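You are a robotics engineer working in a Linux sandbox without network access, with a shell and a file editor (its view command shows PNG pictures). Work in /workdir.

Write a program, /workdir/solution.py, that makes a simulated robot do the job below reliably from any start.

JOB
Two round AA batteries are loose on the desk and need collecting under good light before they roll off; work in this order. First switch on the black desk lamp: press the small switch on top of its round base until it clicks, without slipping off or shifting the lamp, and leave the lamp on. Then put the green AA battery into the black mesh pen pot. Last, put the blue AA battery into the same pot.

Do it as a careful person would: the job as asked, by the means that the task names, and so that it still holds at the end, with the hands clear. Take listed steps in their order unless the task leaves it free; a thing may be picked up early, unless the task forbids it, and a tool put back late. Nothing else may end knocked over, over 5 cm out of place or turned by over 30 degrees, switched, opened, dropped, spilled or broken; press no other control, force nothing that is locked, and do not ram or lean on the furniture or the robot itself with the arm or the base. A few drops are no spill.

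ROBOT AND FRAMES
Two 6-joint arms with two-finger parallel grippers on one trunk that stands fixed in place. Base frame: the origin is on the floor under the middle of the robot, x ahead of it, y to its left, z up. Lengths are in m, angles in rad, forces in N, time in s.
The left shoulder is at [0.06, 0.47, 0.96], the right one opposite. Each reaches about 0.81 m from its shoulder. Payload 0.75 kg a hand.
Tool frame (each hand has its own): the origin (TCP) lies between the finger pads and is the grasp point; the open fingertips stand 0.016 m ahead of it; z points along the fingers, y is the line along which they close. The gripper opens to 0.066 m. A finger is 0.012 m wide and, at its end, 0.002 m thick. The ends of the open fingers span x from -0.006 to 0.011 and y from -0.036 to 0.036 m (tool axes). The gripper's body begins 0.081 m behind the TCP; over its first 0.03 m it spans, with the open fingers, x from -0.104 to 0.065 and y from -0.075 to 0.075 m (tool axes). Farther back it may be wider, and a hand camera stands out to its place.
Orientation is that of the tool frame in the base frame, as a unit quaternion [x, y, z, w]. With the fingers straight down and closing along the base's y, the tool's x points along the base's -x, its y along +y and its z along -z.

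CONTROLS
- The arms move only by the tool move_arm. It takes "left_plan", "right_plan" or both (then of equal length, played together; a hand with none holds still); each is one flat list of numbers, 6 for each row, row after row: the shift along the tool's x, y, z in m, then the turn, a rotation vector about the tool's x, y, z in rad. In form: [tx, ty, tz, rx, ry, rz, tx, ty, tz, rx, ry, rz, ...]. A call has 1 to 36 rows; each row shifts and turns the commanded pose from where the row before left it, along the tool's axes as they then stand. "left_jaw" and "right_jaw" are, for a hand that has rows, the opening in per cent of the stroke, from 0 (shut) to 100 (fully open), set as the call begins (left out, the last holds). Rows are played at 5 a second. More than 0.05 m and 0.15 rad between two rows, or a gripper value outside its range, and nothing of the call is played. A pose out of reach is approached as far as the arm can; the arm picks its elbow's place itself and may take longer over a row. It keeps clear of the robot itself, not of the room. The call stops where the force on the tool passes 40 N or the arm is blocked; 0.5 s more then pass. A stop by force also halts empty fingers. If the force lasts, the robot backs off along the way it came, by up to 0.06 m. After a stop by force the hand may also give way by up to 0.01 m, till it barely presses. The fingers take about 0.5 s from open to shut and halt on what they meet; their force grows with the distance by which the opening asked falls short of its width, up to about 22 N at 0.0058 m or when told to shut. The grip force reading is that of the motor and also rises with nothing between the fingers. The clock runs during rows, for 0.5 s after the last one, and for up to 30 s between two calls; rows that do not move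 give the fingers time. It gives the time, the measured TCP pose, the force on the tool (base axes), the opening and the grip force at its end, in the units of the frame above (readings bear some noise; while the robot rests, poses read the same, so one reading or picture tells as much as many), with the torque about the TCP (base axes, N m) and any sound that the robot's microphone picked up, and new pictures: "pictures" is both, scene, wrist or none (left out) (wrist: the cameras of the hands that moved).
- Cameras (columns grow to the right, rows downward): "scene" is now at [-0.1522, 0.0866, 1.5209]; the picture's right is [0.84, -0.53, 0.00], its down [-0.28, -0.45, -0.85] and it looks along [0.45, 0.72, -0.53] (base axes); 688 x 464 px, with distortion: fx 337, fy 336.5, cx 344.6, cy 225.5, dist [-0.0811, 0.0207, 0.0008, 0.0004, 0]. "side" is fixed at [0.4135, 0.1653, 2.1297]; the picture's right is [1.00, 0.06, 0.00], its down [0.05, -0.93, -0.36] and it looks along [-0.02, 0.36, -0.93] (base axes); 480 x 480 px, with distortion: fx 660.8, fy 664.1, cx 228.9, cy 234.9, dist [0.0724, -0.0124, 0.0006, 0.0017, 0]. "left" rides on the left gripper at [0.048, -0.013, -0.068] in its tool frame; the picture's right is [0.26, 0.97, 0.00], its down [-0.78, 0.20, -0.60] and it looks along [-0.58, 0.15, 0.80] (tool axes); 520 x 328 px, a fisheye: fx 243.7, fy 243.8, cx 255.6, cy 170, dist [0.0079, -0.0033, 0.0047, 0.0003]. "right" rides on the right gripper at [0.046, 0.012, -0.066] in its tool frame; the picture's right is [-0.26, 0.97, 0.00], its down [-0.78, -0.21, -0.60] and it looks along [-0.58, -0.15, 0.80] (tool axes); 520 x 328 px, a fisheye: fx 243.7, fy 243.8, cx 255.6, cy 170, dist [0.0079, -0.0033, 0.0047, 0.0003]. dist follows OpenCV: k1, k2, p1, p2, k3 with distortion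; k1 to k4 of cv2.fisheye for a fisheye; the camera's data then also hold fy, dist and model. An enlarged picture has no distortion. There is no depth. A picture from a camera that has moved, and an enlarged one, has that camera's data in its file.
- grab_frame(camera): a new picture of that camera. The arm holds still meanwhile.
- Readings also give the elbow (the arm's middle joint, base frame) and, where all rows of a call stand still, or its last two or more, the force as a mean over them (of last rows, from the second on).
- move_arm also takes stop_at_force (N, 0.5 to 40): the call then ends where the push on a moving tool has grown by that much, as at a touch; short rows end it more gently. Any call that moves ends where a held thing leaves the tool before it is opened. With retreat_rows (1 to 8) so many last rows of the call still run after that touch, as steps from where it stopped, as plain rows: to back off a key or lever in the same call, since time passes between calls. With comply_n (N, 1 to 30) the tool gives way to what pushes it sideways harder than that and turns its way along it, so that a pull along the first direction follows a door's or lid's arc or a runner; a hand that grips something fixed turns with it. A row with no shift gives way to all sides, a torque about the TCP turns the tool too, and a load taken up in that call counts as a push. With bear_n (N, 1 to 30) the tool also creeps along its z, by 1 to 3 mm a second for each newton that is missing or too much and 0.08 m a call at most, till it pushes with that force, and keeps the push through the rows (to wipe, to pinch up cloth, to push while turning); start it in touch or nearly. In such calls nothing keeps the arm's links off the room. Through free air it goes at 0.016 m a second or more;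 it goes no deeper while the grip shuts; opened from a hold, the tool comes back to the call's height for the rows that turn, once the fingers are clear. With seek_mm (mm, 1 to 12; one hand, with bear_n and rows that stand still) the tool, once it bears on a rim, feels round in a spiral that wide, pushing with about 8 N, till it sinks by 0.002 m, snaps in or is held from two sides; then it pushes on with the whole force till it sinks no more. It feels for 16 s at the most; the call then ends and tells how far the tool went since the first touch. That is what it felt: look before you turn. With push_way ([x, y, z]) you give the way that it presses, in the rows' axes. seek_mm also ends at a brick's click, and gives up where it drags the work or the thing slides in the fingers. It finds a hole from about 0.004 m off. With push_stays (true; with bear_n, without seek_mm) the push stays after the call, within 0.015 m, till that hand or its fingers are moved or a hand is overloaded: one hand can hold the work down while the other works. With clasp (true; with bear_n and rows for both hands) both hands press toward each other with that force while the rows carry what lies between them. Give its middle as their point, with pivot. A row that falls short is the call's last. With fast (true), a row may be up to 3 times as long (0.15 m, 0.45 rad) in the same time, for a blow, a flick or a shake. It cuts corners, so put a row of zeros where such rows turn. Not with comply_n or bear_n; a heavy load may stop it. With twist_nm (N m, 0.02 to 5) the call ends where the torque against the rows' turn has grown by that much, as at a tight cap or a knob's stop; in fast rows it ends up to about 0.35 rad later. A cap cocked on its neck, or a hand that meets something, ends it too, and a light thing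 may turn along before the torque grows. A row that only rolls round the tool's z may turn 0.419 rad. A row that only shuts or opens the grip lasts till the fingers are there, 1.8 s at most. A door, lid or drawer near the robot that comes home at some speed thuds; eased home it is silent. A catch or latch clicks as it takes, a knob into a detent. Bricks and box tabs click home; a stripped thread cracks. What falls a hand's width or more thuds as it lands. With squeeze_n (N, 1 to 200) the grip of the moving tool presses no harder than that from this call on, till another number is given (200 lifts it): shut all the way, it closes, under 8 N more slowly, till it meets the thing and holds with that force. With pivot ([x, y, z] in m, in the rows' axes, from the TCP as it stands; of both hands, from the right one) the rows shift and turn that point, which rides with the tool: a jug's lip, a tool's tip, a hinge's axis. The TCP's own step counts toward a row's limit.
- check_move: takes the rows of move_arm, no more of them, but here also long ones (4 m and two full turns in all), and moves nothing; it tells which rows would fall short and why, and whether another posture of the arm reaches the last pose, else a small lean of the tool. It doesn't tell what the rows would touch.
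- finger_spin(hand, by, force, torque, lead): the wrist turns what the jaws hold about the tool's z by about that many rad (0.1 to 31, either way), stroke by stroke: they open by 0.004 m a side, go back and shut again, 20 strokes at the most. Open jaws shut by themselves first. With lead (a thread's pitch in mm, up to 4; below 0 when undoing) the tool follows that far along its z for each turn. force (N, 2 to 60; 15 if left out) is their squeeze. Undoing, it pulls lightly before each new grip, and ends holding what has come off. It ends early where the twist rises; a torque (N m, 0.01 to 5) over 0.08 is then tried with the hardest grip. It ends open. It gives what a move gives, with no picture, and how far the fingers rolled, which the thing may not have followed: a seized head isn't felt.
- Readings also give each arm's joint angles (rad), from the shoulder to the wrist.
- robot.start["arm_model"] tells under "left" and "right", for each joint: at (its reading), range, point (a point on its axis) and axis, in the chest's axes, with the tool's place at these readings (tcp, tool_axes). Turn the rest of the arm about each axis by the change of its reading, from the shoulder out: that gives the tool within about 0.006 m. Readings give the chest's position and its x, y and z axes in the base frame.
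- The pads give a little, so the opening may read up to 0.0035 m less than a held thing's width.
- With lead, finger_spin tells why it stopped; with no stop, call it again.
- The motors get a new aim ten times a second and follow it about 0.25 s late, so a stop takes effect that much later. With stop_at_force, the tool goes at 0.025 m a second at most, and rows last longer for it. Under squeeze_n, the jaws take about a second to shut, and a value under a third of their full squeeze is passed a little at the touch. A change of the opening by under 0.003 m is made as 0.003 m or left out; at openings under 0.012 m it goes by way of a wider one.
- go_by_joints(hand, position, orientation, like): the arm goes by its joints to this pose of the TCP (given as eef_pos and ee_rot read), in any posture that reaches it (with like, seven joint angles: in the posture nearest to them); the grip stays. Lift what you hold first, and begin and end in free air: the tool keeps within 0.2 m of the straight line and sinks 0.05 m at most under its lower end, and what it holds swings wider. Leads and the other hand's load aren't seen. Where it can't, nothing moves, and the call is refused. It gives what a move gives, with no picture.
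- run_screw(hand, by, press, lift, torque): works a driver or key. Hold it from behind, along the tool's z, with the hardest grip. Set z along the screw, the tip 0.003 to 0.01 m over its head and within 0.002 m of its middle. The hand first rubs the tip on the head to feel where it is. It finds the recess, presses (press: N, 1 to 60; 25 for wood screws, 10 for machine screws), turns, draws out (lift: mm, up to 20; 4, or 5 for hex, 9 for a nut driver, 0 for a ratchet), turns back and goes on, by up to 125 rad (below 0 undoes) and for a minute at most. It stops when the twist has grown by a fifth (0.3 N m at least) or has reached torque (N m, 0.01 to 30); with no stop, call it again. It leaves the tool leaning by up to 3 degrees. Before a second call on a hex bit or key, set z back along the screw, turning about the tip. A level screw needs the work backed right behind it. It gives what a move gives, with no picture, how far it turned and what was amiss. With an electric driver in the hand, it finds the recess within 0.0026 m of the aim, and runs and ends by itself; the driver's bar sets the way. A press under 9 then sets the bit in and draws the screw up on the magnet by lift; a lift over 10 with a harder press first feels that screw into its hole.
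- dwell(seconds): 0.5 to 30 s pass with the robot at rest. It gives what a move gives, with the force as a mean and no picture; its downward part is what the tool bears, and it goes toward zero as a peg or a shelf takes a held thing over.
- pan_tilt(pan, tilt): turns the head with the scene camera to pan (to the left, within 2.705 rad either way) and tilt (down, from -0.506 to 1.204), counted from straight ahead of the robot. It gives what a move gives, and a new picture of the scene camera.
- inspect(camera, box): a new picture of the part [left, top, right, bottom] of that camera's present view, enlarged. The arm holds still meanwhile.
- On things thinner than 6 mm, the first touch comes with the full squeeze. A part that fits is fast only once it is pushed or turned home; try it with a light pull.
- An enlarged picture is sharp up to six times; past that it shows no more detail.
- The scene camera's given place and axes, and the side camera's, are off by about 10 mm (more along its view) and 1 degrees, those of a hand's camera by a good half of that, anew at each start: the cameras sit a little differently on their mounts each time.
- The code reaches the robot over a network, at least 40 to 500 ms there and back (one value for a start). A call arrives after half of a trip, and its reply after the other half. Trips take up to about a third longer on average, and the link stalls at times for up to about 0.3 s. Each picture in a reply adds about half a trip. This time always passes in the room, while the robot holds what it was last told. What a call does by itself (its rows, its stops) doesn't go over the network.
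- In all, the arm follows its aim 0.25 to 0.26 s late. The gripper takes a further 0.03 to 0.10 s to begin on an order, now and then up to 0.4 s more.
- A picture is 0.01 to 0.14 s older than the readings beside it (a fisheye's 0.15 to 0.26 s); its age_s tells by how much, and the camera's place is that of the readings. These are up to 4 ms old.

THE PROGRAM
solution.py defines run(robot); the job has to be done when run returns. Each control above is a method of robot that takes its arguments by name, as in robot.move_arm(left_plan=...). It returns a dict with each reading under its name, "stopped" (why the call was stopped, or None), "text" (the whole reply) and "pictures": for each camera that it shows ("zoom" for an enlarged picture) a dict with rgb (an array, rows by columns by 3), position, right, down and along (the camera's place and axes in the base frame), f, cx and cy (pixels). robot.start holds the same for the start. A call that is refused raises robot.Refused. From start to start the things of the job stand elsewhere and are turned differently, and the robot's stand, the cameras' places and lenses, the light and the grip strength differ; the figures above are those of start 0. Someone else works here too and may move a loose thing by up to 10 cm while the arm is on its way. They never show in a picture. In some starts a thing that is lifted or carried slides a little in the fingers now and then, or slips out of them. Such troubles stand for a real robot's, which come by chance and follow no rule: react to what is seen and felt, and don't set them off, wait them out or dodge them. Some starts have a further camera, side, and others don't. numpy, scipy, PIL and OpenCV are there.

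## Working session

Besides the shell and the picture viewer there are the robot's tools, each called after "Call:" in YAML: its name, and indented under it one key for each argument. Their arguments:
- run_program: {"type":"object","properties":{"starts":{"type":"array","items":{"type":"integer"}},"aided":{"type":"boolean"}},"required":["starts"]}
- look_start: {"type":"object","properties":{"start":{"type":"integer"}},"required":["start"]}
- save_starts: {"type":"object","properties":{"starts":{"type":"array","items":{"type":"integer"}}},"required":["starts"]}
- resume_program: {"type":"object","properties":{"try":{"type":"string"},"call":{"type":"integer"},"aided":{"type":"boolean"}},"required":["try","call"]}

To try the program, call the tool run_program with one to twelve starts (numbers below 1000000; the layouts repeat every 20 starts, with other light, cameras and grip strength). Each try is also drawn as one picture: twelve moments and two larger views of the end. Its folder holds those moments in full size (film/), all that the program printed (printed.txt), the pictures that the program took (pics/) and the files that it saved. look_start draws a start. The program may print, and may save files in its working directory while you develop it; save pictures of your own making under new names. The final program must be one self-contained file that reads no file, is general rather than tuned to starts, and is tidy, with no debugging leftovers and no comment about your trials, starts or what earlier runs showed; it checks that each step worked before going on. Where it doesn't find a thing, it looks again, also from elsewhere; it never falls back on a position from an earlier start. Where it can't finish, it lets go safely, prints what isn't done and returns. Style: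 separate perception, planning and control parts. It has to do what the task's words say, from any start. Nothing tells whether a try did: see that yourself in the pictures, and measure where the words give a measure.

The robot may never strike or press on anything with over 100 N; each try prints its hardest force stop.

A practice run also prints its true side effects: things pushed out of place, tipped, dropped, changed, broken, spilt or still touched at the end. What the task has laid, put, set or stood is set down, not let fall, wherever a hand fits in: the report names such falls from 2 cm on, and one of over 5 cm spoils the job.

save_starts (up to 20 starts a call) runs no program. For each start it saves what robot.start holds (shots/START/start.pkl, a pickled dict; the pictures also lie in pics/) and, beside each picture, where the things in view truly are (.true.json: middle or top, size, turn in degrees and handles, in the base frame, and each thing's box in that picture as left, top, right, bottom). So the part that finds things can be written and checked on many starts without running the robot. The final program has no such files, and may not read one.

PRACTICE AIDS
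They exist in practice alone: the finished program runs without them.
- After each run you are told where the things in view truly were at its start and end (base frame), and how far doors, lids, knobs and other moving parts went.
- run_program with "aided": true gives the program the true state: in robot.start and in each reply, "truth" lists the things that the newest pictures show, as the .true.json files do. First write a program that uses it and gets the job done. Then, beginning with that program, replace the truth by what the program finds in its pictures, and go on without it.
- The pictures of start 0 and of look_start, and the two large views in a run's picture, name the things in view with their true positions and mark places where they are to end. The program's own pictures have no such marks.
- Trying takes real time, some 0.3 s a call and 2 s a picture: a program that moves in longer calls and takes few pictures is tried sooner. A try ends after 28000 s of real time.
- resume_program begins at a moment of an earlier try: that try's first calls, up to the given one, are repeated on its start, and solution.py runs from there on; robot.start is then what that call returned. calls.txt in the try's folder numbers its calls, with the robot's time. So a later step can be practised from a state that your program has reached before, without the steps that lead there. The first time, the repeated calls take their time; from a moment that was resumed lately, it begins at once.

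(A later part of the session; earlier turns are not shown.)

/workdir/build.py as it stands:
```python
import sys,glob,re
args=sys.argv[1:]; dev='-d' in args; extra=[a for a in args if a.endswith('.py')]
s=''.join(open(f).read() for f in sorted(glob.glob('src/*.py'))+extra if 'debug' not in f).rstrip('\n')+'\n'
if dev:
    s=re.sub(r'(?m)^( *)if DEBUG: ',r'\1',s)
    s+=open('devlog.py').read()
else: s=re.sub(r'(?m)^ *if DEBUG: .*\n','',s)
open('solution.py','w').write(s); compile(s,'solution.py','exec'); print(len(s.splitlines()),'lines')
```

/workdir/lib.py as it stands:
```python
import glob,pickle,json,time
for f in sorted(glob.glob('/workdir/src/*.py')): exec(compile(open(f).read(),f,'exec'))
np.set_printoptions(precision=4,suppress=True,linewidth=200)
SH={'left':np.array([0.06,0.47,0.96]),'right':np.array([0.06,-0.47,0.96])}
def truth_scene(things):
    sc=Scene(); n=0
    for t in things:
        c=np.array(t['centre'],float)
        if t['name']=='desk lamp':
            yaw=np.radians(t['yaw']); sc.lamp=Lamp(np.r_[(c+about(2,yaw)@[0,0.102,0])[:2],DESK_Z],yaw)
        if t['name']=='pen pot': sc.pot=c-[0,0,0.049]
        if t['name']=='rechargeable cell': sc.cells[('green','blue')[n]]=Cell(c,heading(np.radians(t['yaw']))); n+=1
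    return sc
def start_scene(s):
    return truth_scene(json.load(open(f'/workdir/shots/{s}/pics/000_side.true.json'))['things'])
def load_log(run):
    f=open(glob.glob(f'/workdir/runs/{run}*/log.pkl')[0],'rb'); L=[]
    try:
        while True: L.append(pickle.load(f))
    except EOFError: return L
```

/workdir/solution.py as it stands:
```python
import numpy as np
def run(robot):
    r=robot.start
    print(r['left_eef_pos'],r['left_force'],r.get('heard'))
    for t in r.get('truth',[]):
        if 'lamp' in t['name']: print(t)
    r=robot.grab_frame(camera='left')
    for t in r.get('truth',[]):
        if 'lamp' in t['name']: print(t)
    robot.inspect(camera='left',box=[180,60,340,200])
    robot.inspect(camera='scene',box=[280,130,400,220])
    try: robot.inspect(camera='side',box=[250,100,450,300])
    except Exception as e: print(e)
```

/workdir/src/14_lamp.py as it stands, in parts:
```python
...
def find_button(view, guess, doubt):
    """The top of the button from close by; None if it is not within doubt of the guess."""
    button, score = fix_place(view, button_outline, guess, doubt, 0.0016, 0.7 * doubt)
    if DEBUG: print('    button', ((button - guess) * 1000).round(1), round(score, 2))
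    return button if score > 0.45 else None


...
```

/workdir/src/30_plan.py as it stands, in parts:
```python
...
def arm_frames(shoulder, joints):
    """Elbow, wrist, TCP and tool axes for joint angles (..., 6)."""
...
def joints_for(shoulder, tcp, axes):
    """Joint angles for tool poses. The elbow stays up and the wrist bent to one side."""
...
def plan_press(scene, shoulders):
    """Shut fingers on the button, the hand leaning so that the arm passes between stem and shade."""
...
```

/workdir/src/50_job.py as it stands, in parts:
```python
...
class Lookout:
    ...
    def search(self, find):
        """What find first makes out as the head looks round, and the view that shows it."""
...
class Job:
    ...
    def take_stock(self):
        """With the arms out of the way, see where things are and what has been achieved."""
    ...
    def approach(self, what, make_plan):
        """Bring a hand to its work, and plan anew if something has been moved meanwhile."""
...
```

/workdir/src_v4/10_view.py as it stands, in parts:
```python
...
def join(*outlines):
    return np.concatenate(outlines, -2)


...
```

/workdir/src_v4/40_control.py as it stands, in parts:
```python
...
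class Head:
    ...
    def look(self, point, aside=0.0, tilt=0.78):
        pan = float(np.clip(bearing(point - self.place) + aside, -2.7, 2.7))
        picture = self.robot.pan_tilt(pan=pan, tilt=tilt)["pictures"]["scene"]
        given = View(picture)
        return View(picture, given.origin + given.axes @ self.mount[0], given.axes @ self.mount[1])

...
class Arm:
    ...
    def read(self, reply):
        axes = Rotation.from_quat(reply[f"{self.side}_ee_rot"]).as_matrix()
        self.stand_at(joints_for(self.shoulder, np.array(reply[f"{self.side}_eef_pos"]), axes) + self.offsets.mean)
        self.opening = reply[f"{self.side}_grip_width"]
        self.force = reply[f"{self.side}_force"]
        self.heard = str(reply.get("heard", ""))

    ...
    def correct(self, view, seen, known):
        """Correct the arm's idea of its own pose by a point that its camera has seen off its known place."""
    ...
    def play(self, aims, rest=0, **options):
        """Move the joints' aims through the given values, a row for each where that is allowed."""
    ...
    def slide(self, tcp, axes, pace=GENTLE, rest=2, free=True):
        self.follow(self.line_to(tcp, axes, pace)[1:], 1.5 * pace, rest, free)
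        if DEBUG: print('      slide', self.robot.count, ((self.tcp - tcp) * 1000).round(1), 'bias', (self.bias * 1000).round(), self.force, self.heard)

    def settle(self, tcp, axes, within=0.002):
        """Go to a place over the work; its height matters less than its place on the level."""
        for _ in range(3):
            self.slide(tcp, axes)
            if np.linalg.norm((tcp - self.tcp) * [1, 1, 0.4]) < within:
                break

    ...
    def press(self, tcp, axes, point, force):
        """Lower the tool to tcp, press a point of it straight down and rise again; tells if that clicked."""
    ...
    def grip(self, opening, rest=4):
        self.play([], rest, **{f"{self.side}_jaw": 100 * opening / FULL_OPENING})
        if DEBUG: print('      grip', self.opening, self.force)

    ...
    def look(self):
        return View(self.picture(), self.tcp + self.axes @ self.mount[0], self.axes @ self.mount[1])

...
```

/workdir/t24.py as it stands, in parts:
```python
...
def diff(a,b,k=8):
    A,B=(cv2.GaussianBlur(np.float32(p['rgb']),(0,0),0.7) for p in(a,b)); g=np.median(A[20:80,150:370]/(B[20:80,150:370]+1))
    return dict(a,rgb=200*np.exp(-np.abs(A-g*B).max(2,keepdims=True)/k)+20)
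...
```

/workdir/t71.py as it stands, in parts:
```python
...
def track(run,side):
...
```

Call:
resume_program:
  try: "032_start120"
  call: 38
  aided: true

```text
start 120: the program ran to its end; ended at 64 s after 4 calls; force stops 0; side effects: lamp switch is still touched; picture: runs/033_start120/film.png
truly, at the start (base frame, m): desk lamp switch middle [0.632, 0.594, 0.782], slid to -0.0 (shut 0.0, open 0.002); rechargeable cell middle [0.265, 0.822, 0.767], turned 158.0 degrees; pen pot middle [0.479, 0.771, 0.809], turned 79.0 degrees; rechargeable cell middle [0.411, 0.555, 0.767], turned 103.0 degrees
truly, at the end (base frame, m): desk lamp switch middle [0.629, 0.594, 0.782], slid to -0.0 (shut 0.0, open 0.002); rechargeable cell middle [0.265, 0.822, 0.767], turned 158.0 degrees; pen pot middle [0.479, 0.771, 0.809], turned 79.0 degrees; rechargeable cell middle [0.411, 0.555, 0.767], turned 103.0 degrees; desk lamp middle [0.649, 0.511, 0.988], turned 47.0 degrees; space key middle [0.885, 0.71, 0.784], slid to -0.0 (shut 0.0, open 0.004); menu key middle [0.906, 0.66, 0.784], slid to -0.0 (shut 0.0, open 0.004); fn key middle [0.914, 0.642, 0.784], slid to -0.0 (shut 0.0, open 0.004); right control key middle [0.921, 0.625, 0.784], slid to -0.0 (shut 0.0, open 0.004); opt key middle [0.86, 0.767, 0.784], slid to -0.0 (shut 0.0, open 0.004); left key middle [0.931, 0.603, 0.784], slid to -0.0 (shut 0.0, open 0.004); alt key middle [0.85, 0.789, 0.784], slid to -0.0 (shut 0.0, open 0.004); down key middle [0.938, 0.586, 0.784], slid to -0.0 (shut 0.0, open 0.004); sys key middle [0.841, 0.811, 0.784], slid to -0.0 (shut 0.0, open 0.004); water bowl middle [0.606, 0.893, 0.786], turned -45.0 degrees; right key middle [0.946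, 0.568, 0.784], slid to -0.0 (shut 0.0, open 0.004)
truly, parts that move: desk lamp switch slides from 0 (shut) to 2 (open) mm: -0 at the start, -0 to -0 on the way, -0 at the end; space key slides from 0 (shut) to 4 (open) mm: -0 at the start, -0 to -0 on the way, -0 at the end; enter key slides from 0 (shut) to 4 (open) mm: -0 at the start, -0 to -0 on the way, -0 at the end; backspace key slides from 0 (shut) to 4 (open) mm: -0 at the start, -0 to -0 on the way, -0 at the end; menu key slides from 0 (shut) to 4 (open) mm: -0 at the start, -0 to -0 on the way, -0 at the end; fn key slides from 0 (shut) to 4 (open) mm: -0 at the start, -0 to -0 on the way, -0 at the end; right control key slides from 0 (shut) to 4 (open) mm: -0 at the start, -0 to -0 on the way, -0 at the end; opt key slides from 0 (shut) to 4 (open) mm: -0 at the start, -0 to -0 on the way, -0 at the end
[0.6264, 0.5877, 0.7884] [33.5, -1.0, -10.0] click
{'name': 'desk lamp switch', 'centre': [0.629, 0.594, 0.782], 'handles': [[0.629, 0.594, 0.785]], 'moves': 'slides', 'axis': [0.0, 0.0, -1.0], 'now': -0.0, 'shut_open': [0.0, 0.002]}
{'name': 'desk lamp', 'centre': [0.649, 0.511, 0.988], 'size': [0.17, 0.374, 0.456], 'yaw': 47.0, 'tilt': 0, 'foot_top_z': [0.76, 1.216]}
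{'name': 'desk lamp switch', 'centre': [0.629, 0.594, 0.782], 'handles': [[0.629, 0.594, 0.785]], 'moves': 'slides', 'axis': [0.0, 0.0, -1.0], 'now': -0.0, 'shut_open': [0.0, 0.002]}
{'name': 'desk lamp', 'centre': [0.649, 0.511, 0.988], 'size': [0.17, 0.374, 0.456], 'yaw': 47.0, 'tilt': 0, 'foot_top_z': [0.76, 1.216]}
```

```bash
cd /workdir && ls runs/033_start120/pics runs/032_start120/pics | head -50; python3 - <<'E'
import cv2,glob,numpy as np
fs=sorted(glob.glob('/workdir/runs/033_start120/pics/*.png'))
fs=[f for f in fs if 'zoom' in f or 'left' in f][-4:]
print(fs)
ims=[cv2.imread(f) for f in fs]
ims=[(255*(cv2.resize(i,(640,int(640*i.shape[0]/i.shape[1])))/255.)**0.55).astype('u1') for i in ims]
ims=[np.pad(i[:480],((0,480-min(480,i.shape[0])),(0,0),(0,0))) for i in ims]
while len(ims)<4: ims.append(ims[0]*0)
cv2.imwrite('/workdir/t.png',np.vstack([np.hstack(ims[:2]),np.hstack(ims[2:])]))
E
```

```text
runs/032_start120/pics:
000_left.json
000_left.png
000_right.json
000_right.png
000_scene.json
000_scene.png
000_side.json
000_side.png
009_scene.json
009_scene.png
010_scene.json
010_scene.png
011_scene.json
011_scene.png
012_scene.json
012_scene.png
013_scene.json
013_scene.png
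014_scene.json
014_scene.png
015_scene.json
015_scene.png
016_zoom.json
016_zoom.png
017_scene.json
017_scene.png
018_zoom.json
018_zoom.png
019_zoom.json
019_zoom.png
020_scene.json
020_scene.png
021_zoom.json
021_zoom.png
022_scene.json
022_scene.png
023_zoom.json
023_zoom.png
028_left.json
028_left.png
031_left.json
031_left.png
033_scene.json
033_scene.png
034_zoom.json
034_zoom.png
035_zoom.json
035_zoom.png
036_zoom.json
['/workdir/runs/033_start120/pics/049_left.png', '/workdir/runs/033_start120/pics/050_zoom.png', '/workdir/runs/033_start120/pics/051_zoom.png', '/workdir/runs/033_start120/pics/052_zoom.png']
```

View /workdir/t.png

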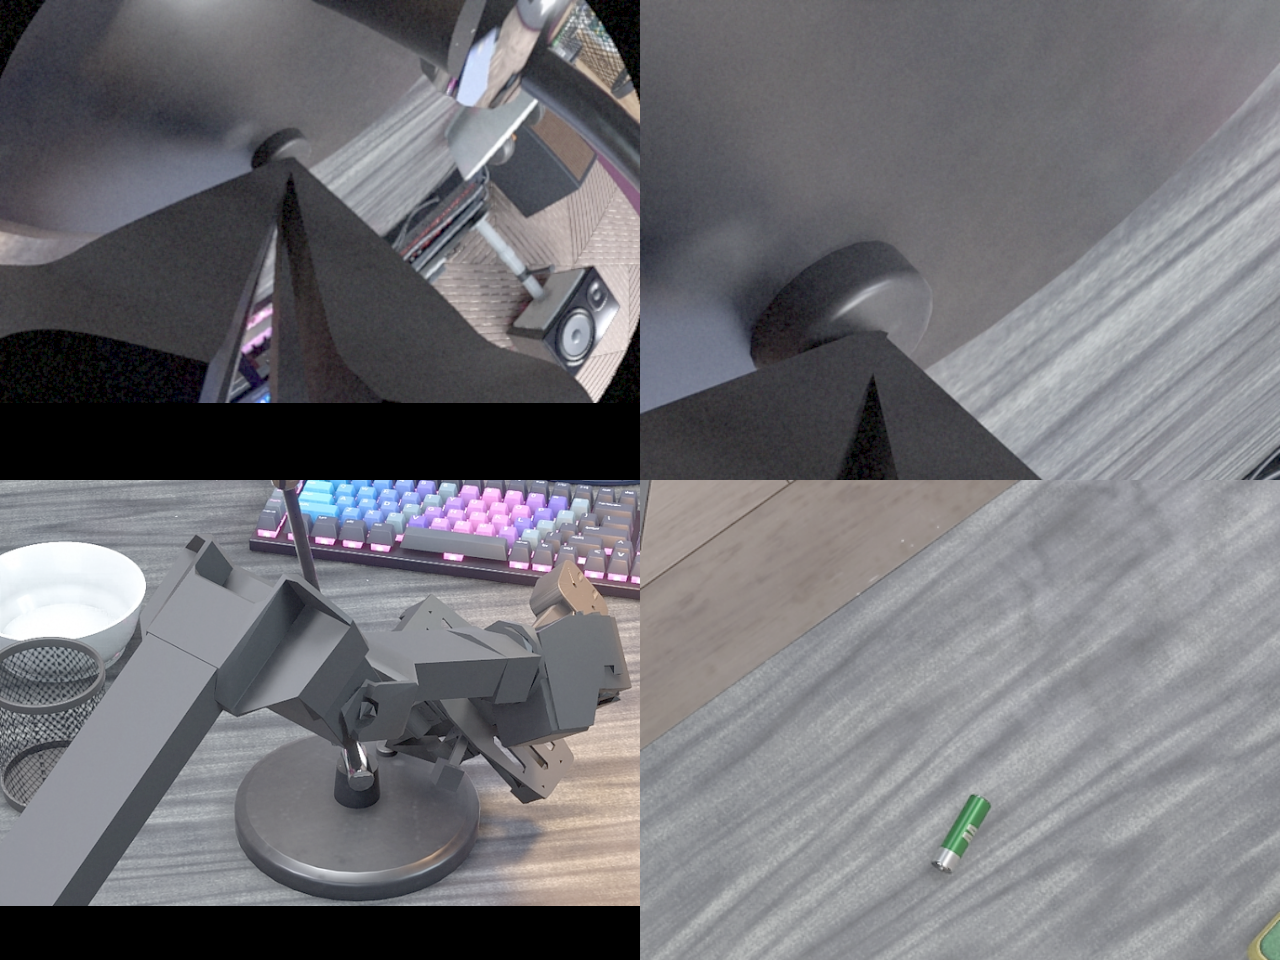

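```bash
cd /workdir && cat > mkprobe.py <<'E'
import sys,glob,re
from t71 import track
run,call,side,body=sys.argv[1],int(sys.argv[2]),sys.argv[3],open(sys.argv[4]).read()
aim=track(run,side)[call][0]
s=''.join(open(f).read() for f in sorted(glob.glob('src/*.py'))[:-1] if 'debug' not in f)
s=re.sub(r'(?m)^ *if DEBUG: .*\n','',s)
s+=f'''
SIDE={side!r}; SHO=np.array([0.06,{0.47 if side=='left' else -0.47},0.96]); AIM=np.array({aim.tolist()})
def go(robot,d,n=3,rest=3,**kw):
    global AIM
    steps=[AIM+np.array(d)*1e-3*k/n for k in range(n+1)]; AIM=steps[-1]
    _,_,tcp,axes=arm_frames(SHO,np.array(steps+[AIM]*rest))
    rows=np.hstack([np.einsum("nij,ni->nj",axes[:-1],np.diff(tcp,axis=0)),Rotation.from_matrix(np.swapaxes(axes[:-1],1,2)@axes[1:]).as_rotvec()])
    r=robot.move_arm(**{{SIDE+'_plan':rows.ravel().tolist()}},pictures='wrist',**kw)
    q=joints_for(SHO,np.array(r[SIDE+'_eef_pos']),Rotation.from_quat(r[SIDE+'_ee_rot']).as_matrix())
    print(d,'pos',r[SIDE+'_eef_pos'],'lag',((AIM-q)*1000).round(),'F',r[SIDE+'_force'],r.get('heard'),r['stopped'],[(t['centre'],t.get('now'),t.get('tilt'),t.get('foot_top_z')) for t in r.get('truth',[]) if 'lamp' in t['name']])
    return r
'''+body
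open('solution.py','w').write(s)
E
cat > p1.py <<'E'
def run(robot):
    for i in range(7): go(robot,[0,-12,0,0,0,0])
E
python3 mkprobe.py 032_start120 38 left p1.py
```

```text
(no output)
```

Call:
resume_program:
  try: "032_start120"
  call: 38
  aided: true

```text
start 120: the program ran to its end; ended at 76 s after 7 calls; force stops 1, the hardest at 40 N; side effects: none; picture: runs/034_start120/film.png
truly, at the start (base frame, m): desk lamp switch middle [0.632, 0.594, 0.782], slid to -0.0 (shut 0.0, open 0.002); rechargeable cell middle [0.265, 0.822, 0.767], turned 158.0 degrees; pen pot middle [0.479, 0.771, 0.809], turned 79.0 degrees; rechargeable cell middle [0.411, 0.555, 0.767], turned 103.0 degrees
truly, at the end (base frame, m): desk lamp switch middle [0.626, 0.595, 0.782], slid to -0.0 (shut 0.0, open 0.002); rechargeable cell middle [0.265, 0.822, 0.767], turned 158.0 degrees; pen pot middle [0.479, 0.771, 0.809], turned 79.0 degrees; rechargeable cell middle [0.411, 0.555, 0.767], turned 103.0 degrees; desk lamp middle [0.649, 0.512, 0.988], turned 48.0 degrees; space key middle [0.885, 0.71, 0.784], slid to -0.0 (shut 0.0, open 0.004); menu key middle [0.906, 0.66, 0.784], slid to -0.0 (shut 0.0, open 0.004); fn key middle [0.914, 0.642, 0.784], slid to -0.0 (shut 0.0, open 0.004); opt key middle [0.86, 0.767, 0.784], slid to -0.0 (shut 0.0, open 0.004); right control key middle [0.921, 0.625, 0.784], slid to -0.0 (shut 0.0, open 0.004); alt key middle [0.85, 0.789, 0.784], slid to -0.0 (shut 0.0, open 0.004); left key middle [0.931, 0.603, 0.784], slid to -0.0 (shut 0.0, open 0.004); sys key middle [0.841, 0.811, 0.784], slid to -0.0 (shut 0.0, open 0.004); water bowl middle [0.606, 0.893, 0.786], turned -45.0 degrees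; right key middle [0.946, 0.568, 0.784], slid to -0.0 (shut 0.0, open 0.004); keyboard middle [0.934, 0.733, 0.766], turned -67.0 degrees
truly, parts that move: desk lamp switch slides from 0 (shut) to 2 (open) mm: -0 at the start, -0 to -0 on the way, -0 at the end; space key slides from 0 (shut) to 4 (open) mm: -0 at the start, -0 to -0 on the way, -0 at the end; menu key slides from 0 (shut) to 4 (open) mm: -0 at the start, -0 to -0 on the way, -0 at the end; fn key slides from 0 (shut) to 4 (open) mm: -0 at the start, -0 to -0 on the way, -0 at the end; right control key slides from 0 (shut) to 4 (open) mm: -0 at the start, -0 to -0 on the way, -0 at the end; opt key slides from 0 (shut) to 4 (open) mm: -0 at the start, -0 to -0 on the way, -0 at the end; left key slides from 0 (shut) to 4 (open) mm: -0 at the start, -0 to -0 on the way, -0 at the end; alt key slides from 0 (shut) to 4 (open) mm: -0 at the start, -0 to -0 on the way, -0 at the end
[0, -12, 0, 0, 0, 0] pos [0.6254, 0.5878, 0.7884] lag [  4. -67.   4.  17.   6.   1.] F [18.9, -0.1, -11.1] None None [([0.628, 0.594, 0.782], -0.0, None, None), ([0.649, 0.511, 0.988], None, 0, [0.76, 1.216])]
[0, -12, 0, 0, 0, 0] pos [0.6239, 0.588, 0.7884] lag [  3. -77.   2.  21.   3.  -1.] F [37.1, -2.2, -14.5] None None [([0.626, 0.595, 0.782], -0.0, None, None), ([0.649, 0.512, 0.988], None, 0, [0.76, 1.216])]
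[0, -12, 0, 0, 0, 0] pos [0.6239, 0.588, 0.788] lag [  3. -89.   1.  21.   4.  -2.] F [5.5, 0.0, 1.4] None stopped in row 5 (left hand): the force on the tool passed its limit at 40 N (the readings are from after the stop); the commanded pose is now the measured one [([0.626, 0.595, 0.782], -0.0, None, None), ([0.649, 0.512, 0.988], None, 0, [0.76, 1.216])]
[0, -12, 0, 0, 0, 0] pos [0.6239, 0.588, 0.7881] lag [   2. -102.    3.   25.    3.   -6.] F [-5.6, 1.3, 0.4] None None [([0.626, 0.595, 0.782], -0.0, None, None), ([0.649, 0.512, 0.988], None, 0, [0.76, 1.216])]
[0, -12, 0, 0, 0, 0] pos [0.6239, 0.588, 0.7882] lag [   2. -112.    1.   26.    5.   -3.] F [-5.7, 0.4, 0.0] None None [([0.626, 0.595, 0.782], -0.0, None, None), ([0.649, 0.512, 0.988], None, 0, [0.76, 1.216])]
[0, -12, 0, 0, 0, 0] pos [0.6239, 0.588, 0.7884] lag [   2. -124.    2.   26.    4.   -2.] F [20.5, 0.2, -5.7] None None [([0.626, 0.595, 0.782], -0.0, None, None), ([0.649, 0.512, 0.988], None, 0, [0.76, 1.216])]
[0, -12, 0, 0, 0, 0] pos [0.6236, 0.588, 0.7886] lag [   0. -134.   -1.   31.    6.   -3.] F [16.1, 0.8, -9.3] None None [([0.626, 0.595, 0.782], -0.0, None, None), ([0.649, 0.512, 0.988], None, 0, [0.76, 1.216])]
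```

```bash
cd /workdir && cat > p1.py <<'E'
def run(robot):
    for i in range(3): go(robot,[0,0,-10,0,0,0])
    for i in range(2): go(robot,[0,0,0,-30,0,0])
    for i in range(3): go(robot,[0,-10,0,0,0,0])
E
python3 mkprobe.py 032_start120 38 left p1.py
```

```text
(no output)
```

Call:
resume_program:
  try: "032_start120"
  call: 38
  aided: true

```text
start 120: the program ran to its end; ended at 78 s after 8 calls; force stops 0; side effects: none; picture: runs/035_start120/film.png
truly, at the start (base frame, m): desk lamp switch middle [0.632, 0.594, 0.782], slid to -0.0 (shut 0.0, open 0.002); rechargeable cell middle [0.265, 0.822, 0.767], turned 158.0 degrees; pen pot middle [0.479, 0.771, 0.809], turned 79.0 degrees; rechargeable cell middle [0.411, 0.555, 0.767], turned 103.0 degrees
truly, at the end (base frame, m): desk lamp switch middle [0.63, 0.594, 0.782], slid to -0.0 (shut 0.0, open 0.002); rechargeable cell middle [0.265, 0.822, 0.767], turned 158.0 degrees; pen pot middle [0.479, 0.771, 0.809], turned 79.0 degrees; rechargeable cell middle [0.411, 0.555, 0.767], turned 103.0 degrees; desk lamp middle [0.65, 0.511, 0.988], turned 47.0 degrees; space key middle [0.885, 0.71, 0.784], slid to -0.0 (shut 0.0, open 0.004); menu key middle [0.906, 0.66, 0.784], slid to -0.0 (shut 0.0, open 0.004); fn key middle [0.914, 0.642, 0.784], slid to -0.0 (shut 0.0, open 0.004); right control key middle [0.921, 0.625, 0.784], slid to -0.0 (shut 0.0, open 0.004); opt key middle [0.86, 0.767, 0.784], slid to -0.0 (shut 0.0, open 0.004); left key middle [0.931, 0.603, 0.784], slid to -0.0 (shut 0.0, open 0.004); alt key middle [0.85, 0.789, 0.784], slid to -0.0 (shut 0.0, open 0.004); right key middle [0.946, 0.568, 0.784], slid to -0.0 (shut 0.0, open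 0.004); sys key middle [0.841, 0.811, 0.784], slid to -0.0 (shut 0.0, open 0.004); water bowl middle [0.606, 0.893, 0.786], turned -45.0 degrees; keyboard middle [0.934, 0.733, 0.766], turned -67.0 degrees
truly, parts that move: desk lamp switch slides from 0 (shut) to 2 (open) mm: -0 at the start, -0 to -0 on the way, -0 at the end; space key slides from 0 (shut) to 4 (open) mm: -0 at the start, -0 to -0 on the way, -0 at the end; menu key slides from 0 (shut) to 4 (open) mm: -0 at the start, -0 to -0 on the way, -0 at the end; fn key slides from 0 (shut) to 4 (open) mm: -0 at the start, -0 to -0 on the way, -0 at the end; right control key slides from 0 (shut) to 4 (open) mm: -0 at the start, -0 to -0 on the way, -0 at the end; opt key slides from 0 (shut) to 4 (open) mm: -0 at the start, -0 to -0 on the way, -0 at the end; left key slides from 0 (shut) to 4 (open) mm: -0 at the start, -0 to -0 on the way, -0 at the end; alt key slides from 0 (shut) to 4 (open) mm: -0 at the start, -0 to -0 on the way, -0 at the end
[0, 0, -10, 0, 0, 0] pos [0.6261, 0.5877, 0.7885] lag [  4. -59.   1.  19.   3.  -5.] F [21.8, -1.0, -10.4] None None [([0.629, 0.594, 0.782], -0.0, None, None), ([0.649, 0.511, 0.988], None, 0, [0.76, 1.216])]
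[0, 0, -10, 0, 0, 0] pos [0.6297, 0.5891, 0.7968] lag [  3. -51.   2.  12.  -3.  -4.] F [-3.2, -0.1, -8.2] None None [([0.63, 0.594, 0.782], -0.0, None, None), ([0.65, 0.511, 0.988], None, 0, [0.76, 1.216])]
[0, 0, -10, 0, 0, 0] pos [0.6316, 0.5893, 0.8004] lag [  2. -48.  -1.  14.  -5.  -7.] F [8.5, -1.8, -7.6] None None [([0.63, 0.594, 0.782], -0.0, None, None), ([0.65, 0.511, 0.988], None, 0, [0.76, 1.216])]
[0, 0, 0, -30, 0, 0] pos [0.632, 0.5857, 0.7999] lag [  3. -45.   4.   9.  -3.  -4.] F [-5.4, 0.1, -6.7] None None [([0.63, 0.594, 0.782], -0.0, None, None), ([0.65, 0.511, 0.988], None, 0, [0.76, 1.216])]
[0, 0, 0, -30, 0, 0] pos [0.6309, 0.5817, 0.7971] lag [  2. -44.   7.  14.  -2. -11.] F [-5.3, -0.4, -5.5] None None [([0.63, 0.594, 0.782], -0.0, None, None), ([0.65, 0.511, 0.988], None, 0, [0.76, 1.216])]
[0, -10, 0, 0, 0, 0] pos [0.6322, 0.5819, 0.8011] lag [  2. -48.   7.  13.  -2.  -9.] F [21.4, 0.2, -8.0] None None [([0.63, 0.594, 0.782], -0.0, None, None), ([0.65, 0.511, 0.988], None, 0, [0.76, 1.216])]
[0, -10, 0, 0, 0, 0] pos [0.6333, 0.5818, 0.8065] lag [  3. -48.   6.  12.  -3.  -7.] F [17.1, -0.1, -8.9] None None [([0.63, 0.594, 0.782], -0.0, None, None), ([0.65, 0.511, 0.988], None, 0, [0.76, 1.216])]
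[0, -10, 0, 0, 0, 0] pos [0.6341, 0.582, 0.8099] lag [  2. -53.   8.  12.  -5.  -9.] F [-1.0, 1.1, -9.3] None None [([0.63, 0.594, 0.782], -0.0, None, None), ([0.65, 0.511, 0.988], None, 0, [0.76, 1.216])]
```

```bash
cd /workdir && cat > p1.py <<'E'
def run(robot):
    go(robot,[0,0,0,0,0,0],rest=10)
    go(robot,[0,-8,0,0,0,0])
    r=go(robot,[0,0,0,0,0,0],left_jaw=6); print(r['left_grip_width'],r['left_grasp_force'])
    go(robot,[0,-8,0,0,0,0])
    go(robot,[0,-8,0,0,0,0])
    print(r['text'][-600:])
E
python3 mkprobe.py 032_start120 38 left p1.py
```

```text
(no output)
```

Call:
resume_program:
  try: "032_start120"
  call: 38
  aided: true

```text
start 120: the program ran to its end; ended at 74 s after 5 calls; force stops 0; side effects: none; picture: runs/036_start120/film.png
truly, at the start (base frame, m): desk lamp switch middle [0.632, 0.594, 0.782], slid to -0.0 (shut 0.0, open 0.002); rechargeable cell middle [0.265, 0.822, 0.767], turned 158.0 degrees; pen pot middle [0.479, 0.771, 0.809], turned 79.0 degrees; rechargeable cell middle [0.411, 0.555, 0.767], turned 103.0 degrees
truly, at the end (base frame, m): desk lamp switch middle [0.628, 0.594, 0.782], slid to -0.0 (shut 0.0, open 0.002); rechargeable cell middle [0.265, 0.822, 0.767], turned 158.0 degrees; pen pot middle [0.479, 0.771, 0.809], turned 79.0 degrees; rechargeable cell middle [0.411, 0.555, 0.767], turned 103.0 degrees; desk lamp middle [0.65, 0.511, 0.988], turned 47.0 degrees; space key middle [0.885, 0.71, 0.784], slid to -0.0 (shut 0.0, open 0.004); menu key middle [0.906, 0.66, 0.784], slid to -0.0 (shut 0.0, open 0.004); fn key middle [0.914, 0.642, 0.784], slid to -0.0 (shut 0.0, open 0.004); opt key middle [0.86, 0.767, 0.784], slid to -0.0 (shut 0.0, open 0.004);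 right control key middle [0.921, 0.625, 0.784], slid to -0.0 (shut 0.0, open 0.004); alt key middle [0.85, 0.789, 0.784], slid to -0.0 (shut 0.0, open 0.004); left key middle [0.931, 0.603, 0.784], slid to -0.0 (shut 0.0, open 0.004); sys key middle [0.841, 0.811, 0.784], slid to -0.0 (shut 0.0, open 0.004); water bowl middle [0.606, 0.893, 0.786], turned -45.0 degrees; right shift key middle [0.944, 0.621, 0.784], slid to -0.0 (shut 0.0, open 0.004); right key middle [0.946, 0.568, 0.784], slid to -0.0 (shut 0.0, open 0.004)
truly, parts that move: desk lamp switch slides from 0 (shut) to 2 (open) mm: -0 at the start, -0 to -0 on the way, -0 at the end; space key slides from 0 (shut) to 4 (open) mm: -0 at the start, -0 to -0 on the way, -0 at the end; menu key slides from 0 (shut) to 4 (open) mm: -0 at the start, -0 to -0 on the way, -0 at the end; fn key slides from 0 (shut) to 4 (open) mm: -0 at the start, -0 to -0 on the way, -0 at the end; right control key slides from 0 (shut) to 4 (open) mm: -0 at the start, -0 to -0 on the way, -0 at the end; opt key slides from 0 (shut) to 4 (open) mm: -0 at the start, -0 to -0 on the way, -0 at the end; left key slides from 0 (shut) to 4 (open) mm: -0 at the start, -0 to -0 on the way, -0 at the end; alt key slides from 0 (shut) to 4 (open) mm: -0 at the start, -0 to -0 on the way, -0 at the end
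[0, 0, 0, 0, 0, 0] pos [0.6258, 0.5877, 0.7883] lag [  4. -59.  12.  20.   1.  -6.] F [28.1, -1.1, -9.7] None None [([0.628, 0.594, 0.782], -0.0, None, None), ([0.649, 0.511, 0.988], None, 0, [0.76, 1.216])]
[0, -8, 0, 0, 0, 0] pos [0.625, 0.5878, 0.7885] lag [  3. -64.   6.  21.   3.  -3.] F [27.5, -1.0, -11.2] None None [([0.628, 0.594, 0.782], -0.0, None, None), ([0.649, 0.511, 0.988], None, 0, [0.76, 1.216])]
[0, 0, 0, 0, 0, 0] pos [0.6258, 0.5918, 0.7976] lag [ -2. -48.   5.  16.  -3.  -8.] F [9.5, 0.1, -9.0] click None [([0.628, 0.594, 0.782], -0.0, None, None), ([0.65, 0.511, 0.988], None, 0, [0.76, 1.216])]
0.004 0.0
[0, -8, 0, 0, 0, 0] pos [0.6283, 0.592, 0.8032] lag [ -2. -48.   7.  11.  -1.  -8.] F [4.9, 0.4, -7.3] None None [([0.628, 0.594, 0.782], -0.0, None, None), ([0.65, 0.511, 0.988], None, 0, [0.76, 1.216])]
[0, -8, 0, 0, 0, 0] pos [0.6298, 0.5918, 0.8067] lag [ -1. -55.  15.  10.  -7.  -9.] F [-3.1, 0.7, -7.8] None None [([0.628, 0.594, 0.782], -0.0, None, None), ([0.65, 0.511, 0.988], None, 0, [0.76, 1.216])]
78, 0.611]
left_elbow: [0.3419, 0.4612, 1.0768]
right_eef_pos: [0.2149, -0.4684, 1.2475]
right_ee_rot: [0.001, 0.985, 0.001, 0.173]
right_force: [0.4, -0.3, 0.9]
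right_mean force: [0.83, -0.08, 0.76]
right_ft_torque: [0.03, -0.04, 0.05]
right_grip_width: 0.0659
right_grasp_force: 0.1
right_joint angles: [0.014, -0.654, 0.0, 1.491, -0.003, 1.958, 0.014]
right_elbow: [-0.075, -0.472, 1.234]
left joints allow a turn about the tool's z of: [3.665, -2.443]
chest position: [0.0001, -0.0, 0.96]
chest axes: [[1.0, 0.0, 0.0], [0.0, 1.0, 0.0], [0.0, 0.0, 1.0]]
head pan, tilt: [0.644, 0.778]
heard: click
```

```bash
cd /workdir && python3 - <<'E'
import cv2,glob,numpy as np
fs=sorted(glob.glob('/workdir/runs/036_start120/film/*.png')); print(fs[-6:])
a=[cv2.imread(f) for f in (fs[-4],fs[-1])]; print(a[0].shape)
ps=sorted(glob.glob('/workdir/runs/036_start120/pics/*left.png'))[-5:]
b=[(255*(cv2.resize(cv2.imread(p)[90:190,190:320],(256,197),interpolation=cv2.INTER_CUBIC)/255.)**0.5).astype('u1') for p in ps]
top=np.hstack([cv2.resize(i,(640,432)) for i in a])
cv2.imwrite('/workdir/t.png',np.vstack([top,np.hstack(b)]))
E
```

```text
['/workdir/runs/036_start120/film/06_72s.png', '/workdir/runs/036_start120/film/07_72s.png', '/workdir/runs/036_start120/film/08_72s.png', '/workdir/runs/036_start120/film/09_72s.png', '/workdir/runs/036_start120/film/10_74s.png', '/workdir/runs/036_start120/film/11_74s.png']
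(400, 640, 3)
```

View /workdir/t.png

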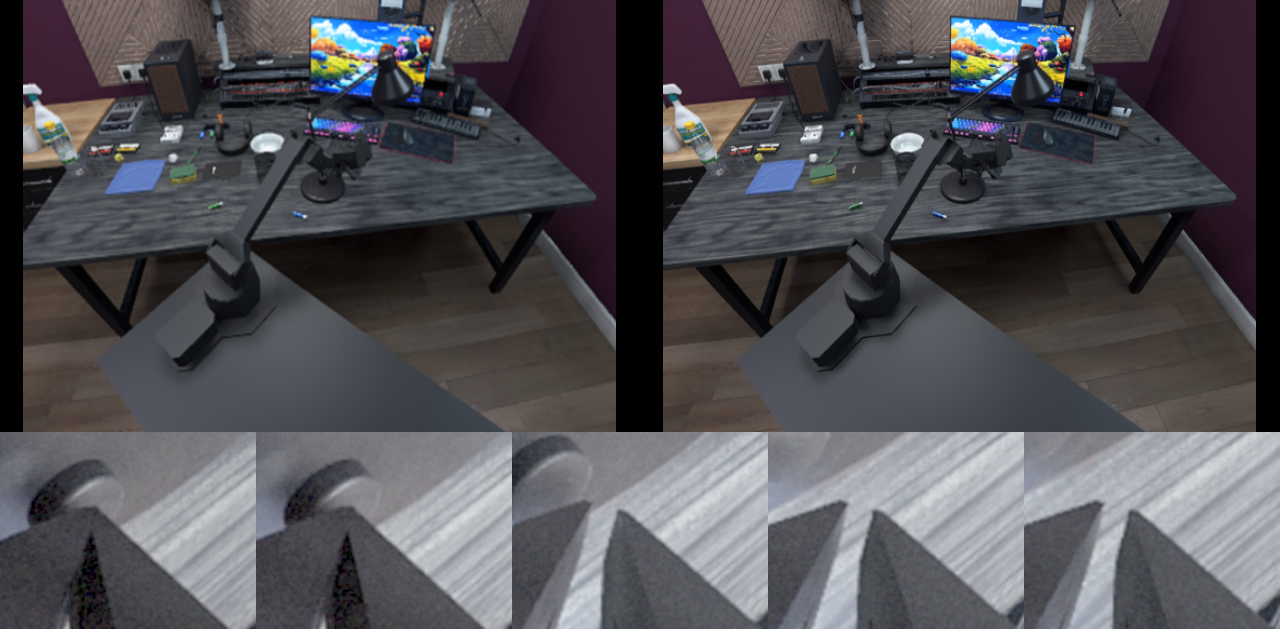

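```bash
cd /workdir && python3 - <<'E'
import glob,re,numpy as np
rows=[]
for f in sorted(glob.glob('runs/02[1-9]*/debug.txt')+glob.glob('runs/03[0-2]*/debug.txt')):
    t=open(f).read()
    j=re.search(r"APPROACH the lamp's switch (\w+) \[(.*?)\]",t)
    for m in re.finditer(r'  press (\d+) \[(.*?)\] \[(.*?)\] ?(\w*)',t):
        d=np.array(m.group(2).split(),float); F=np.array(m.group(3).split(','),float)
        rows.append((d[2],f.split('/')[1],m.group(1),d[:2],round(np.linalg.norm(F)),m.group(4),j.group(2)))
print(len(rows)); print(np.round(sorted(r[0] for r in rows),1))
for r in sorted(rows,key=lambda r:r[0])[:10]: print(r)
print('max F',sorted(r[4] for r in rows)[-12:])
print([ (r[1],r[2]) for r in rows if r[5]!='click'])
E
cat t71.py | head -0; python3 t71.py 031_start101 30 40 right | cut -c1-150
```

```text
258
[-0.3  1.2  6.7  6.8  6.8  7.   7.7  7.8  7.9  8.1  8.2  8.3  8.4  8.5
  8.8  8.9  9.   9.   9.4  9.4  9.7  9.7  9.8  9.9  9.9 10.  10.1 10.2
 10.5 10.5 10.7 10.7 10.7 10.7 10.9 11.  11.1 11.1 11.1 11.2 11.2 11.2
 11.2 11.2 11.2 11.3 11.3 11.3 11.4 11.4 11.4 11.4 11.5 11.5 11.5 11.6
 11.6 11.6 11.7 11.7 11.7 11.8 11.8 11.8 11.8 11.8 11.8 11.8 11.8 11.9
 11.9 11.9 11.9 11.9 11.9 11.9 12.  12.  12.  12.  12.  12.1 12.1 12.1
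 12.2 12.2 12.2 12.2 12.2 12.2 12.3 12.3 12.3 12.3 12.3 12.3 12.3 12.3
 12.4 12.4 12.4 12.4 12.5 12.5 12.5 12.5 12.5 12.5 12.6 12.6 12.6 12.6
 12.7 12.7 12.7 12.7 12.7 12.7 12.7 12.7 12.7 12.7 12.7 12.7 12.8 12.8
 12.8 12.8 12.8 12.8 12.8 12.9 12.9 12.9 12.9 12.9 13.  13.  13.  13.
 13.  13.  13.  13.1 13.1 13.1 13.1 13.2 13.2 13.2 13.2 13.2 13.2 13.2
 13.3 13.3 13.3 13.4 13.4 13.4 13.4 13.4 13.5 13.5 13.5 13.5 13.5 13.6
 13.6 13.6 13.6 13.6 13.7 13.7 13.7 13.7 13.7 13.7 13.7 13.8 13.8 13.8
 13.8 13.8 13.8 13.8 13.9 13.9 14.  14.  14.  14.  14.  14.  14.  14.
 14.1 14.1 14.1 14.1 14.1 14.1 14.1 14.1 14.1 14.2 14.2 14.2 14.2 14.2
 14.2 14.2 14.2 14.3 14.3 14.4 14.4 14.4 14.4 14.4 14.5 14.5 14.5 14.5
 14.5 14.6 14.6 14.6 14.6 14.7 14.8 14.8 14.9 14.9 14.9 14.9 14.9 14.9
 15.  15.  15.  15.  15.  15.  15.1 15.1 15.1 15.1 15.1 15.2 15.2 15.4
 15.5 15.5 15.5 15.6 15.7 15.8]
(np.float64(-0.3), '032_start120', '6', array([-2. ,  0.8]), 35, 'click', '-0.06  1.    1.04  0.92  1.17 -0.64')
(np.float64(1.2), '022_start69', '6', array([-1.6, -3.7]), 22, 'click', ' 0.45  0.47  2.25  2.79  0.46 -1.74')
(np.float64(6.7), '028_start16', '6', array([-1.1, -1.9]), 11, 'click', ' 0.87  0.64  1.85 -2.11  0.34 -2.67')
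(np.float64(6.8), '026_start16', '6', array([-0.2, -0.9]), 15, 'click', ' 0.87  0.64  1.85 -2.11  0.34 -2.67')
(np.float64(6.8), '031_start106', '6', array([-0.1, -0.5]), 18, 'click', '0.58 0.58 1.98 2.22 0.4  2.52')
(np.float64(7.0), '032_start111', '6', array([-1.6,  0.1]), 12, 'click', ' 0.74  0.57  2.02 -2.73  0.33 -2.2 ')
(np.float64(7.7), '022_start72', '6', array([-3. , -3.5]), 15, 'click', ' 0.51  0.52  2.12  2.51  0.42 -1.54')
(np.float64(7.8), '026_start20', '6', array([-1.5,  1.4]), 30, 'click', '-0.06  1.01  1.02  0.91  1.18 -0.63')
(np.float64(7.9), '031_start102', '6', array([-0.4,  0.9]), 9, 'click', ' 0.42  0.61  1.91  2.03  0.42 -0.92')
(np.float64(8.1), '027_start40', '6', array([-2.8,  0.7]), 14, 'click', '-0.06  1.01  1.04  0.92  1.18 -0.64')
max F [18, 18, 18, 18, 18, 18, 18, 18, 22, 29, 30, 35]
[]
34 q [0.41  0.53  1.916 1.833 0.418 2.584] lag [  4.   9.  -7.  23. -13. -21.] tau [ 1.  -1.2  2.7 -0.5  1.  -0. ] [-11.3  -5.5   5.1]
36 q [0.389 0.573 1.9   1.895 0.439 2.499] lag [ -3.  15. -11.   8.  -2. -16.] tau [ 1.  -2.4  1.8 -0.4  0.5 -0.1] [-11.   -3.9   7.8]
38 q [0.388 0.583 1.899 1.91  0.439 2.49 ] lag [  2. -30.   4.  -6. -10.  -4.] tau [-1.8  4.  -1.   0.4 -1.1  0.1] [ 12.    2.8 -11.2]
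39 q [0.388 0.547 1.901 1.826 0.433 2.583] lag [  2. -31.   6.   5. -14. -10.] tau [-0.9  3.9 -0.5  0.2 -0.8  0.1] [  9.7   3.6 -10. ]
40 q [0.257 0.327 2.134 1.732 0.516 2.578] lag [  3. -26.   6.   1. -12.  -9.] tau [-1.9  2.7 -1.9  0.3 -1.3 -0.1] [12.7  1.  -8.7]
```

```bash
cd /workdir && head -c 2500 exp4.py; echo ......; grep -n -B6 -A6 "press 6 \[-1.6 -3.7" runs/022_start69/debug.txt | cut -c1-170
```

```text
def leading_point(axes):
    down = np.clip(-axes[..., 2, :] / 0.3, -1, 1)
    return [0.003, 0, TIP_Z] + down * [0.005, TIP_THICKNESS, 0]


def _run(robot):
    job = Job(robot)
    job.take_stock()
    JOINT_LOW[4] = 0.36
    for rolls in ([70], [-100]):
        ROLLS[:] = rolls
        arm, plan = job.approach("the lamp's switch", lambda: plan_press(job.scene, job.shoulders))
        print("Done variant", rolls, joints_for(arm.shoulder, plan.tcp, plan.axes).round(2), 'up', plan.axes[2].round(2), [t['centre'] for t in robot.last_truth if t['name'] == 'desk lamp'])
        out, button = [], job.scene.lamp.button
        for i in range(40):
            try:
                if i % 8 == 0:
                    for doubt, step in ((0.04, plan.hover), (0.015, 0.013 * UP), (0.007, 0.011 * UP))[(i > 0):]:
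                        view = arm.look()
                        seen = find_button(view, button, doubt)
                        if seen is not None:
                            arm.correct(view, seen, button)
                        if doubt < 0.01 and level_distance(arm.tcp, plan.tcp) < 0.002:
                            break
                        arm.settle(plan.tcp + step, plan.axes, within=0.004)
                else:
                    arm.settle(plan.tcp + 0.012 * UP, plan.axes, within=0.003)
                out.append("c" if arm.press(plan.tcp - 0.001 * UP, plan.axes, leading_point(plan.axes), 6) else "-")
            except Trouble as t:
                out.append("STOP")
                arm.slide(arm.tcp + 0.008 * UP, arm.axes, 0.6 * GENTLE)
            arm.slide(plan.tcp + plan.hover, plan.axes)
        robot.grab_frame(camera="scene")
        print("Done  ", "".join(out), [t['centre'] for t in robot.last_truth if t['name'] == 'desk lamp'])
        job.take_stock()
......
244-      press 6 [ 1.8  0.6 13.1] [3.3, 1.4, -11.2] click
245-      slide 227 [-1.5 -0.3 -0.5] bias [ 13. -15.   5.  13.  -4.   9.] [10.2, 4.1, -11.1] 
246-      slide 228 [0.4 0.4 0.2] bias [ 13. -15.   6.  16.  -1.   2.] [-9.3, -2.2, 5.9] 
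247-      press 6 [ 3.1  0.4 13.8] [8.0, 2.9, -11.0] click
248-      slide 230 [-1.4 -0.1 -1. ] bias [ 11. -14.   4.   3.   1.  14.] [10.3, 3.3, -10.2] 
249-      slide 231 [1.2 1.6 0.1] bias [ 10. -17.   8.   9.   1.   6.] [-7.2, -2.2, 6.9] 
250:      press 6 [-1.6 -3.7  1.2] [6.7, 0.5, -21.2] click
251-      slide 233 [-1.2 -0.5 -1.2] bias [ 11. -18.   7.  12.   0.   2.] [10.3, 2.0, -10.1] 
252-      slide 234 [0.4 0.8 0.9] bias [ 11. -17.   8.  17.  -1.  -1.] [-9.1, -2.0, 7.1] 
253-      press 6 [ 2.9 -0.6 14.1] [6.4, 2.5, -10.1] click
254-      slide 236 [ 0.7 -1.7 -0.8] bias [ 16. -19.   8.  18.  -2.   6.] [10.0, 3.6, -11.7] 
255-      slide 237 [0.5 0.5 1.5] bias [ 15. -15.   9.  23.   4.  -1.] [-8.5, -3.0, 7.2] 
256-      press 6 [ 3.   0.4 14.6] [10.2, 2.8, -10.6] click
```

```bash
cd /workdir && cat > exp9.py <<'E'


VARIANTS = [(0.0, 6), (0.005, 6), (0.0, 10), (0.005, 10)]
COUNT = 36
OPEN = [0.0]


def leading_point(axes):
    return [0.003, 0, TIP_Z] + np.clip(-axes[..., 2, :] / 0.3, -1, 1) * [0.005, TIP_THICKNESS + OPEN[0] / 2, 0]


def run(robot):
    job = Job(robot)
    job.take_stock()
    random = np.random.default_rng(1)
    arm, plan = job.approach("the lamp's switch", lambda: plan_press(job.scene, job.shoulders))
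    button = job.scene.lamp.button
    first = True
    def truth():
        return np.array([t['centre'] for t in robot.last_truth if t['name'] == 'desk lamp switch'][0])
    for opening, force in VARIANTS:
        OPEN[0] = opening
        arm.grip(opening, 8)
        tcp = button - plan.axes @ leading_point(plan.axes)
        out, moved, odd = [], [], []
        for i in range(COUNT):
            try:
                if i % 6 == 0:
                    for doubt, step in ((0.04, plan.hover), (0.015, 0.013 * UP), (0.007, 0.011 * UP))[(not first):]:
                        view = arm.look()
                        seen = find_button(view, button, doubt)
                        if seen is not None:
                            arm.correct(view, seen, button)
                        arm.settle(tcp + step, plan.axes, within=0.004)
                    if not first:
                        moved.append(round(1000 * np.linalg.norm(truth() - was)))
                    was, first = truth(), False
                jitter = np.r_[random.uniform(-0.002, 0.002, 2), 0]
                arm.settle(tcp + jitter + 0.012 * UP, plan.axes, within=0.003)
                click = arm.press(tcp + jitter - 0.001 * UP, plan.axes, leading_point(plan.axes), force)
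                rise = (arm.tcp - tcp)[2]
                out.append("S" if rise < 0.0035 else "c" if click else "-")
                if rise < 0.0035:
                    odd.append(((jitter * 1000).round(1).tolist()[:2], round(1000 * rise, 1), arm.force))
                    for _ in range(4):
                        arm.play([arm.aim + [0, 0, -0.01, 0, 0, 0]], 2)
                        if (arm.tcp - tcp)[2] > 0.004:
                            break
            except Trouble as t:
                out.append("STOP")
                arm.slide(arm.tcp + 0.008 * UP, arm.axes, 0.6 * GENTLE)
            arm.slide(tcp + plan.hover, plan.axes)
        print("Done", opening, force, "".join(out), 'lamp moved', moved, odd)
E
python3 build.py -d exp9.py
```

```text
1675 lines
```

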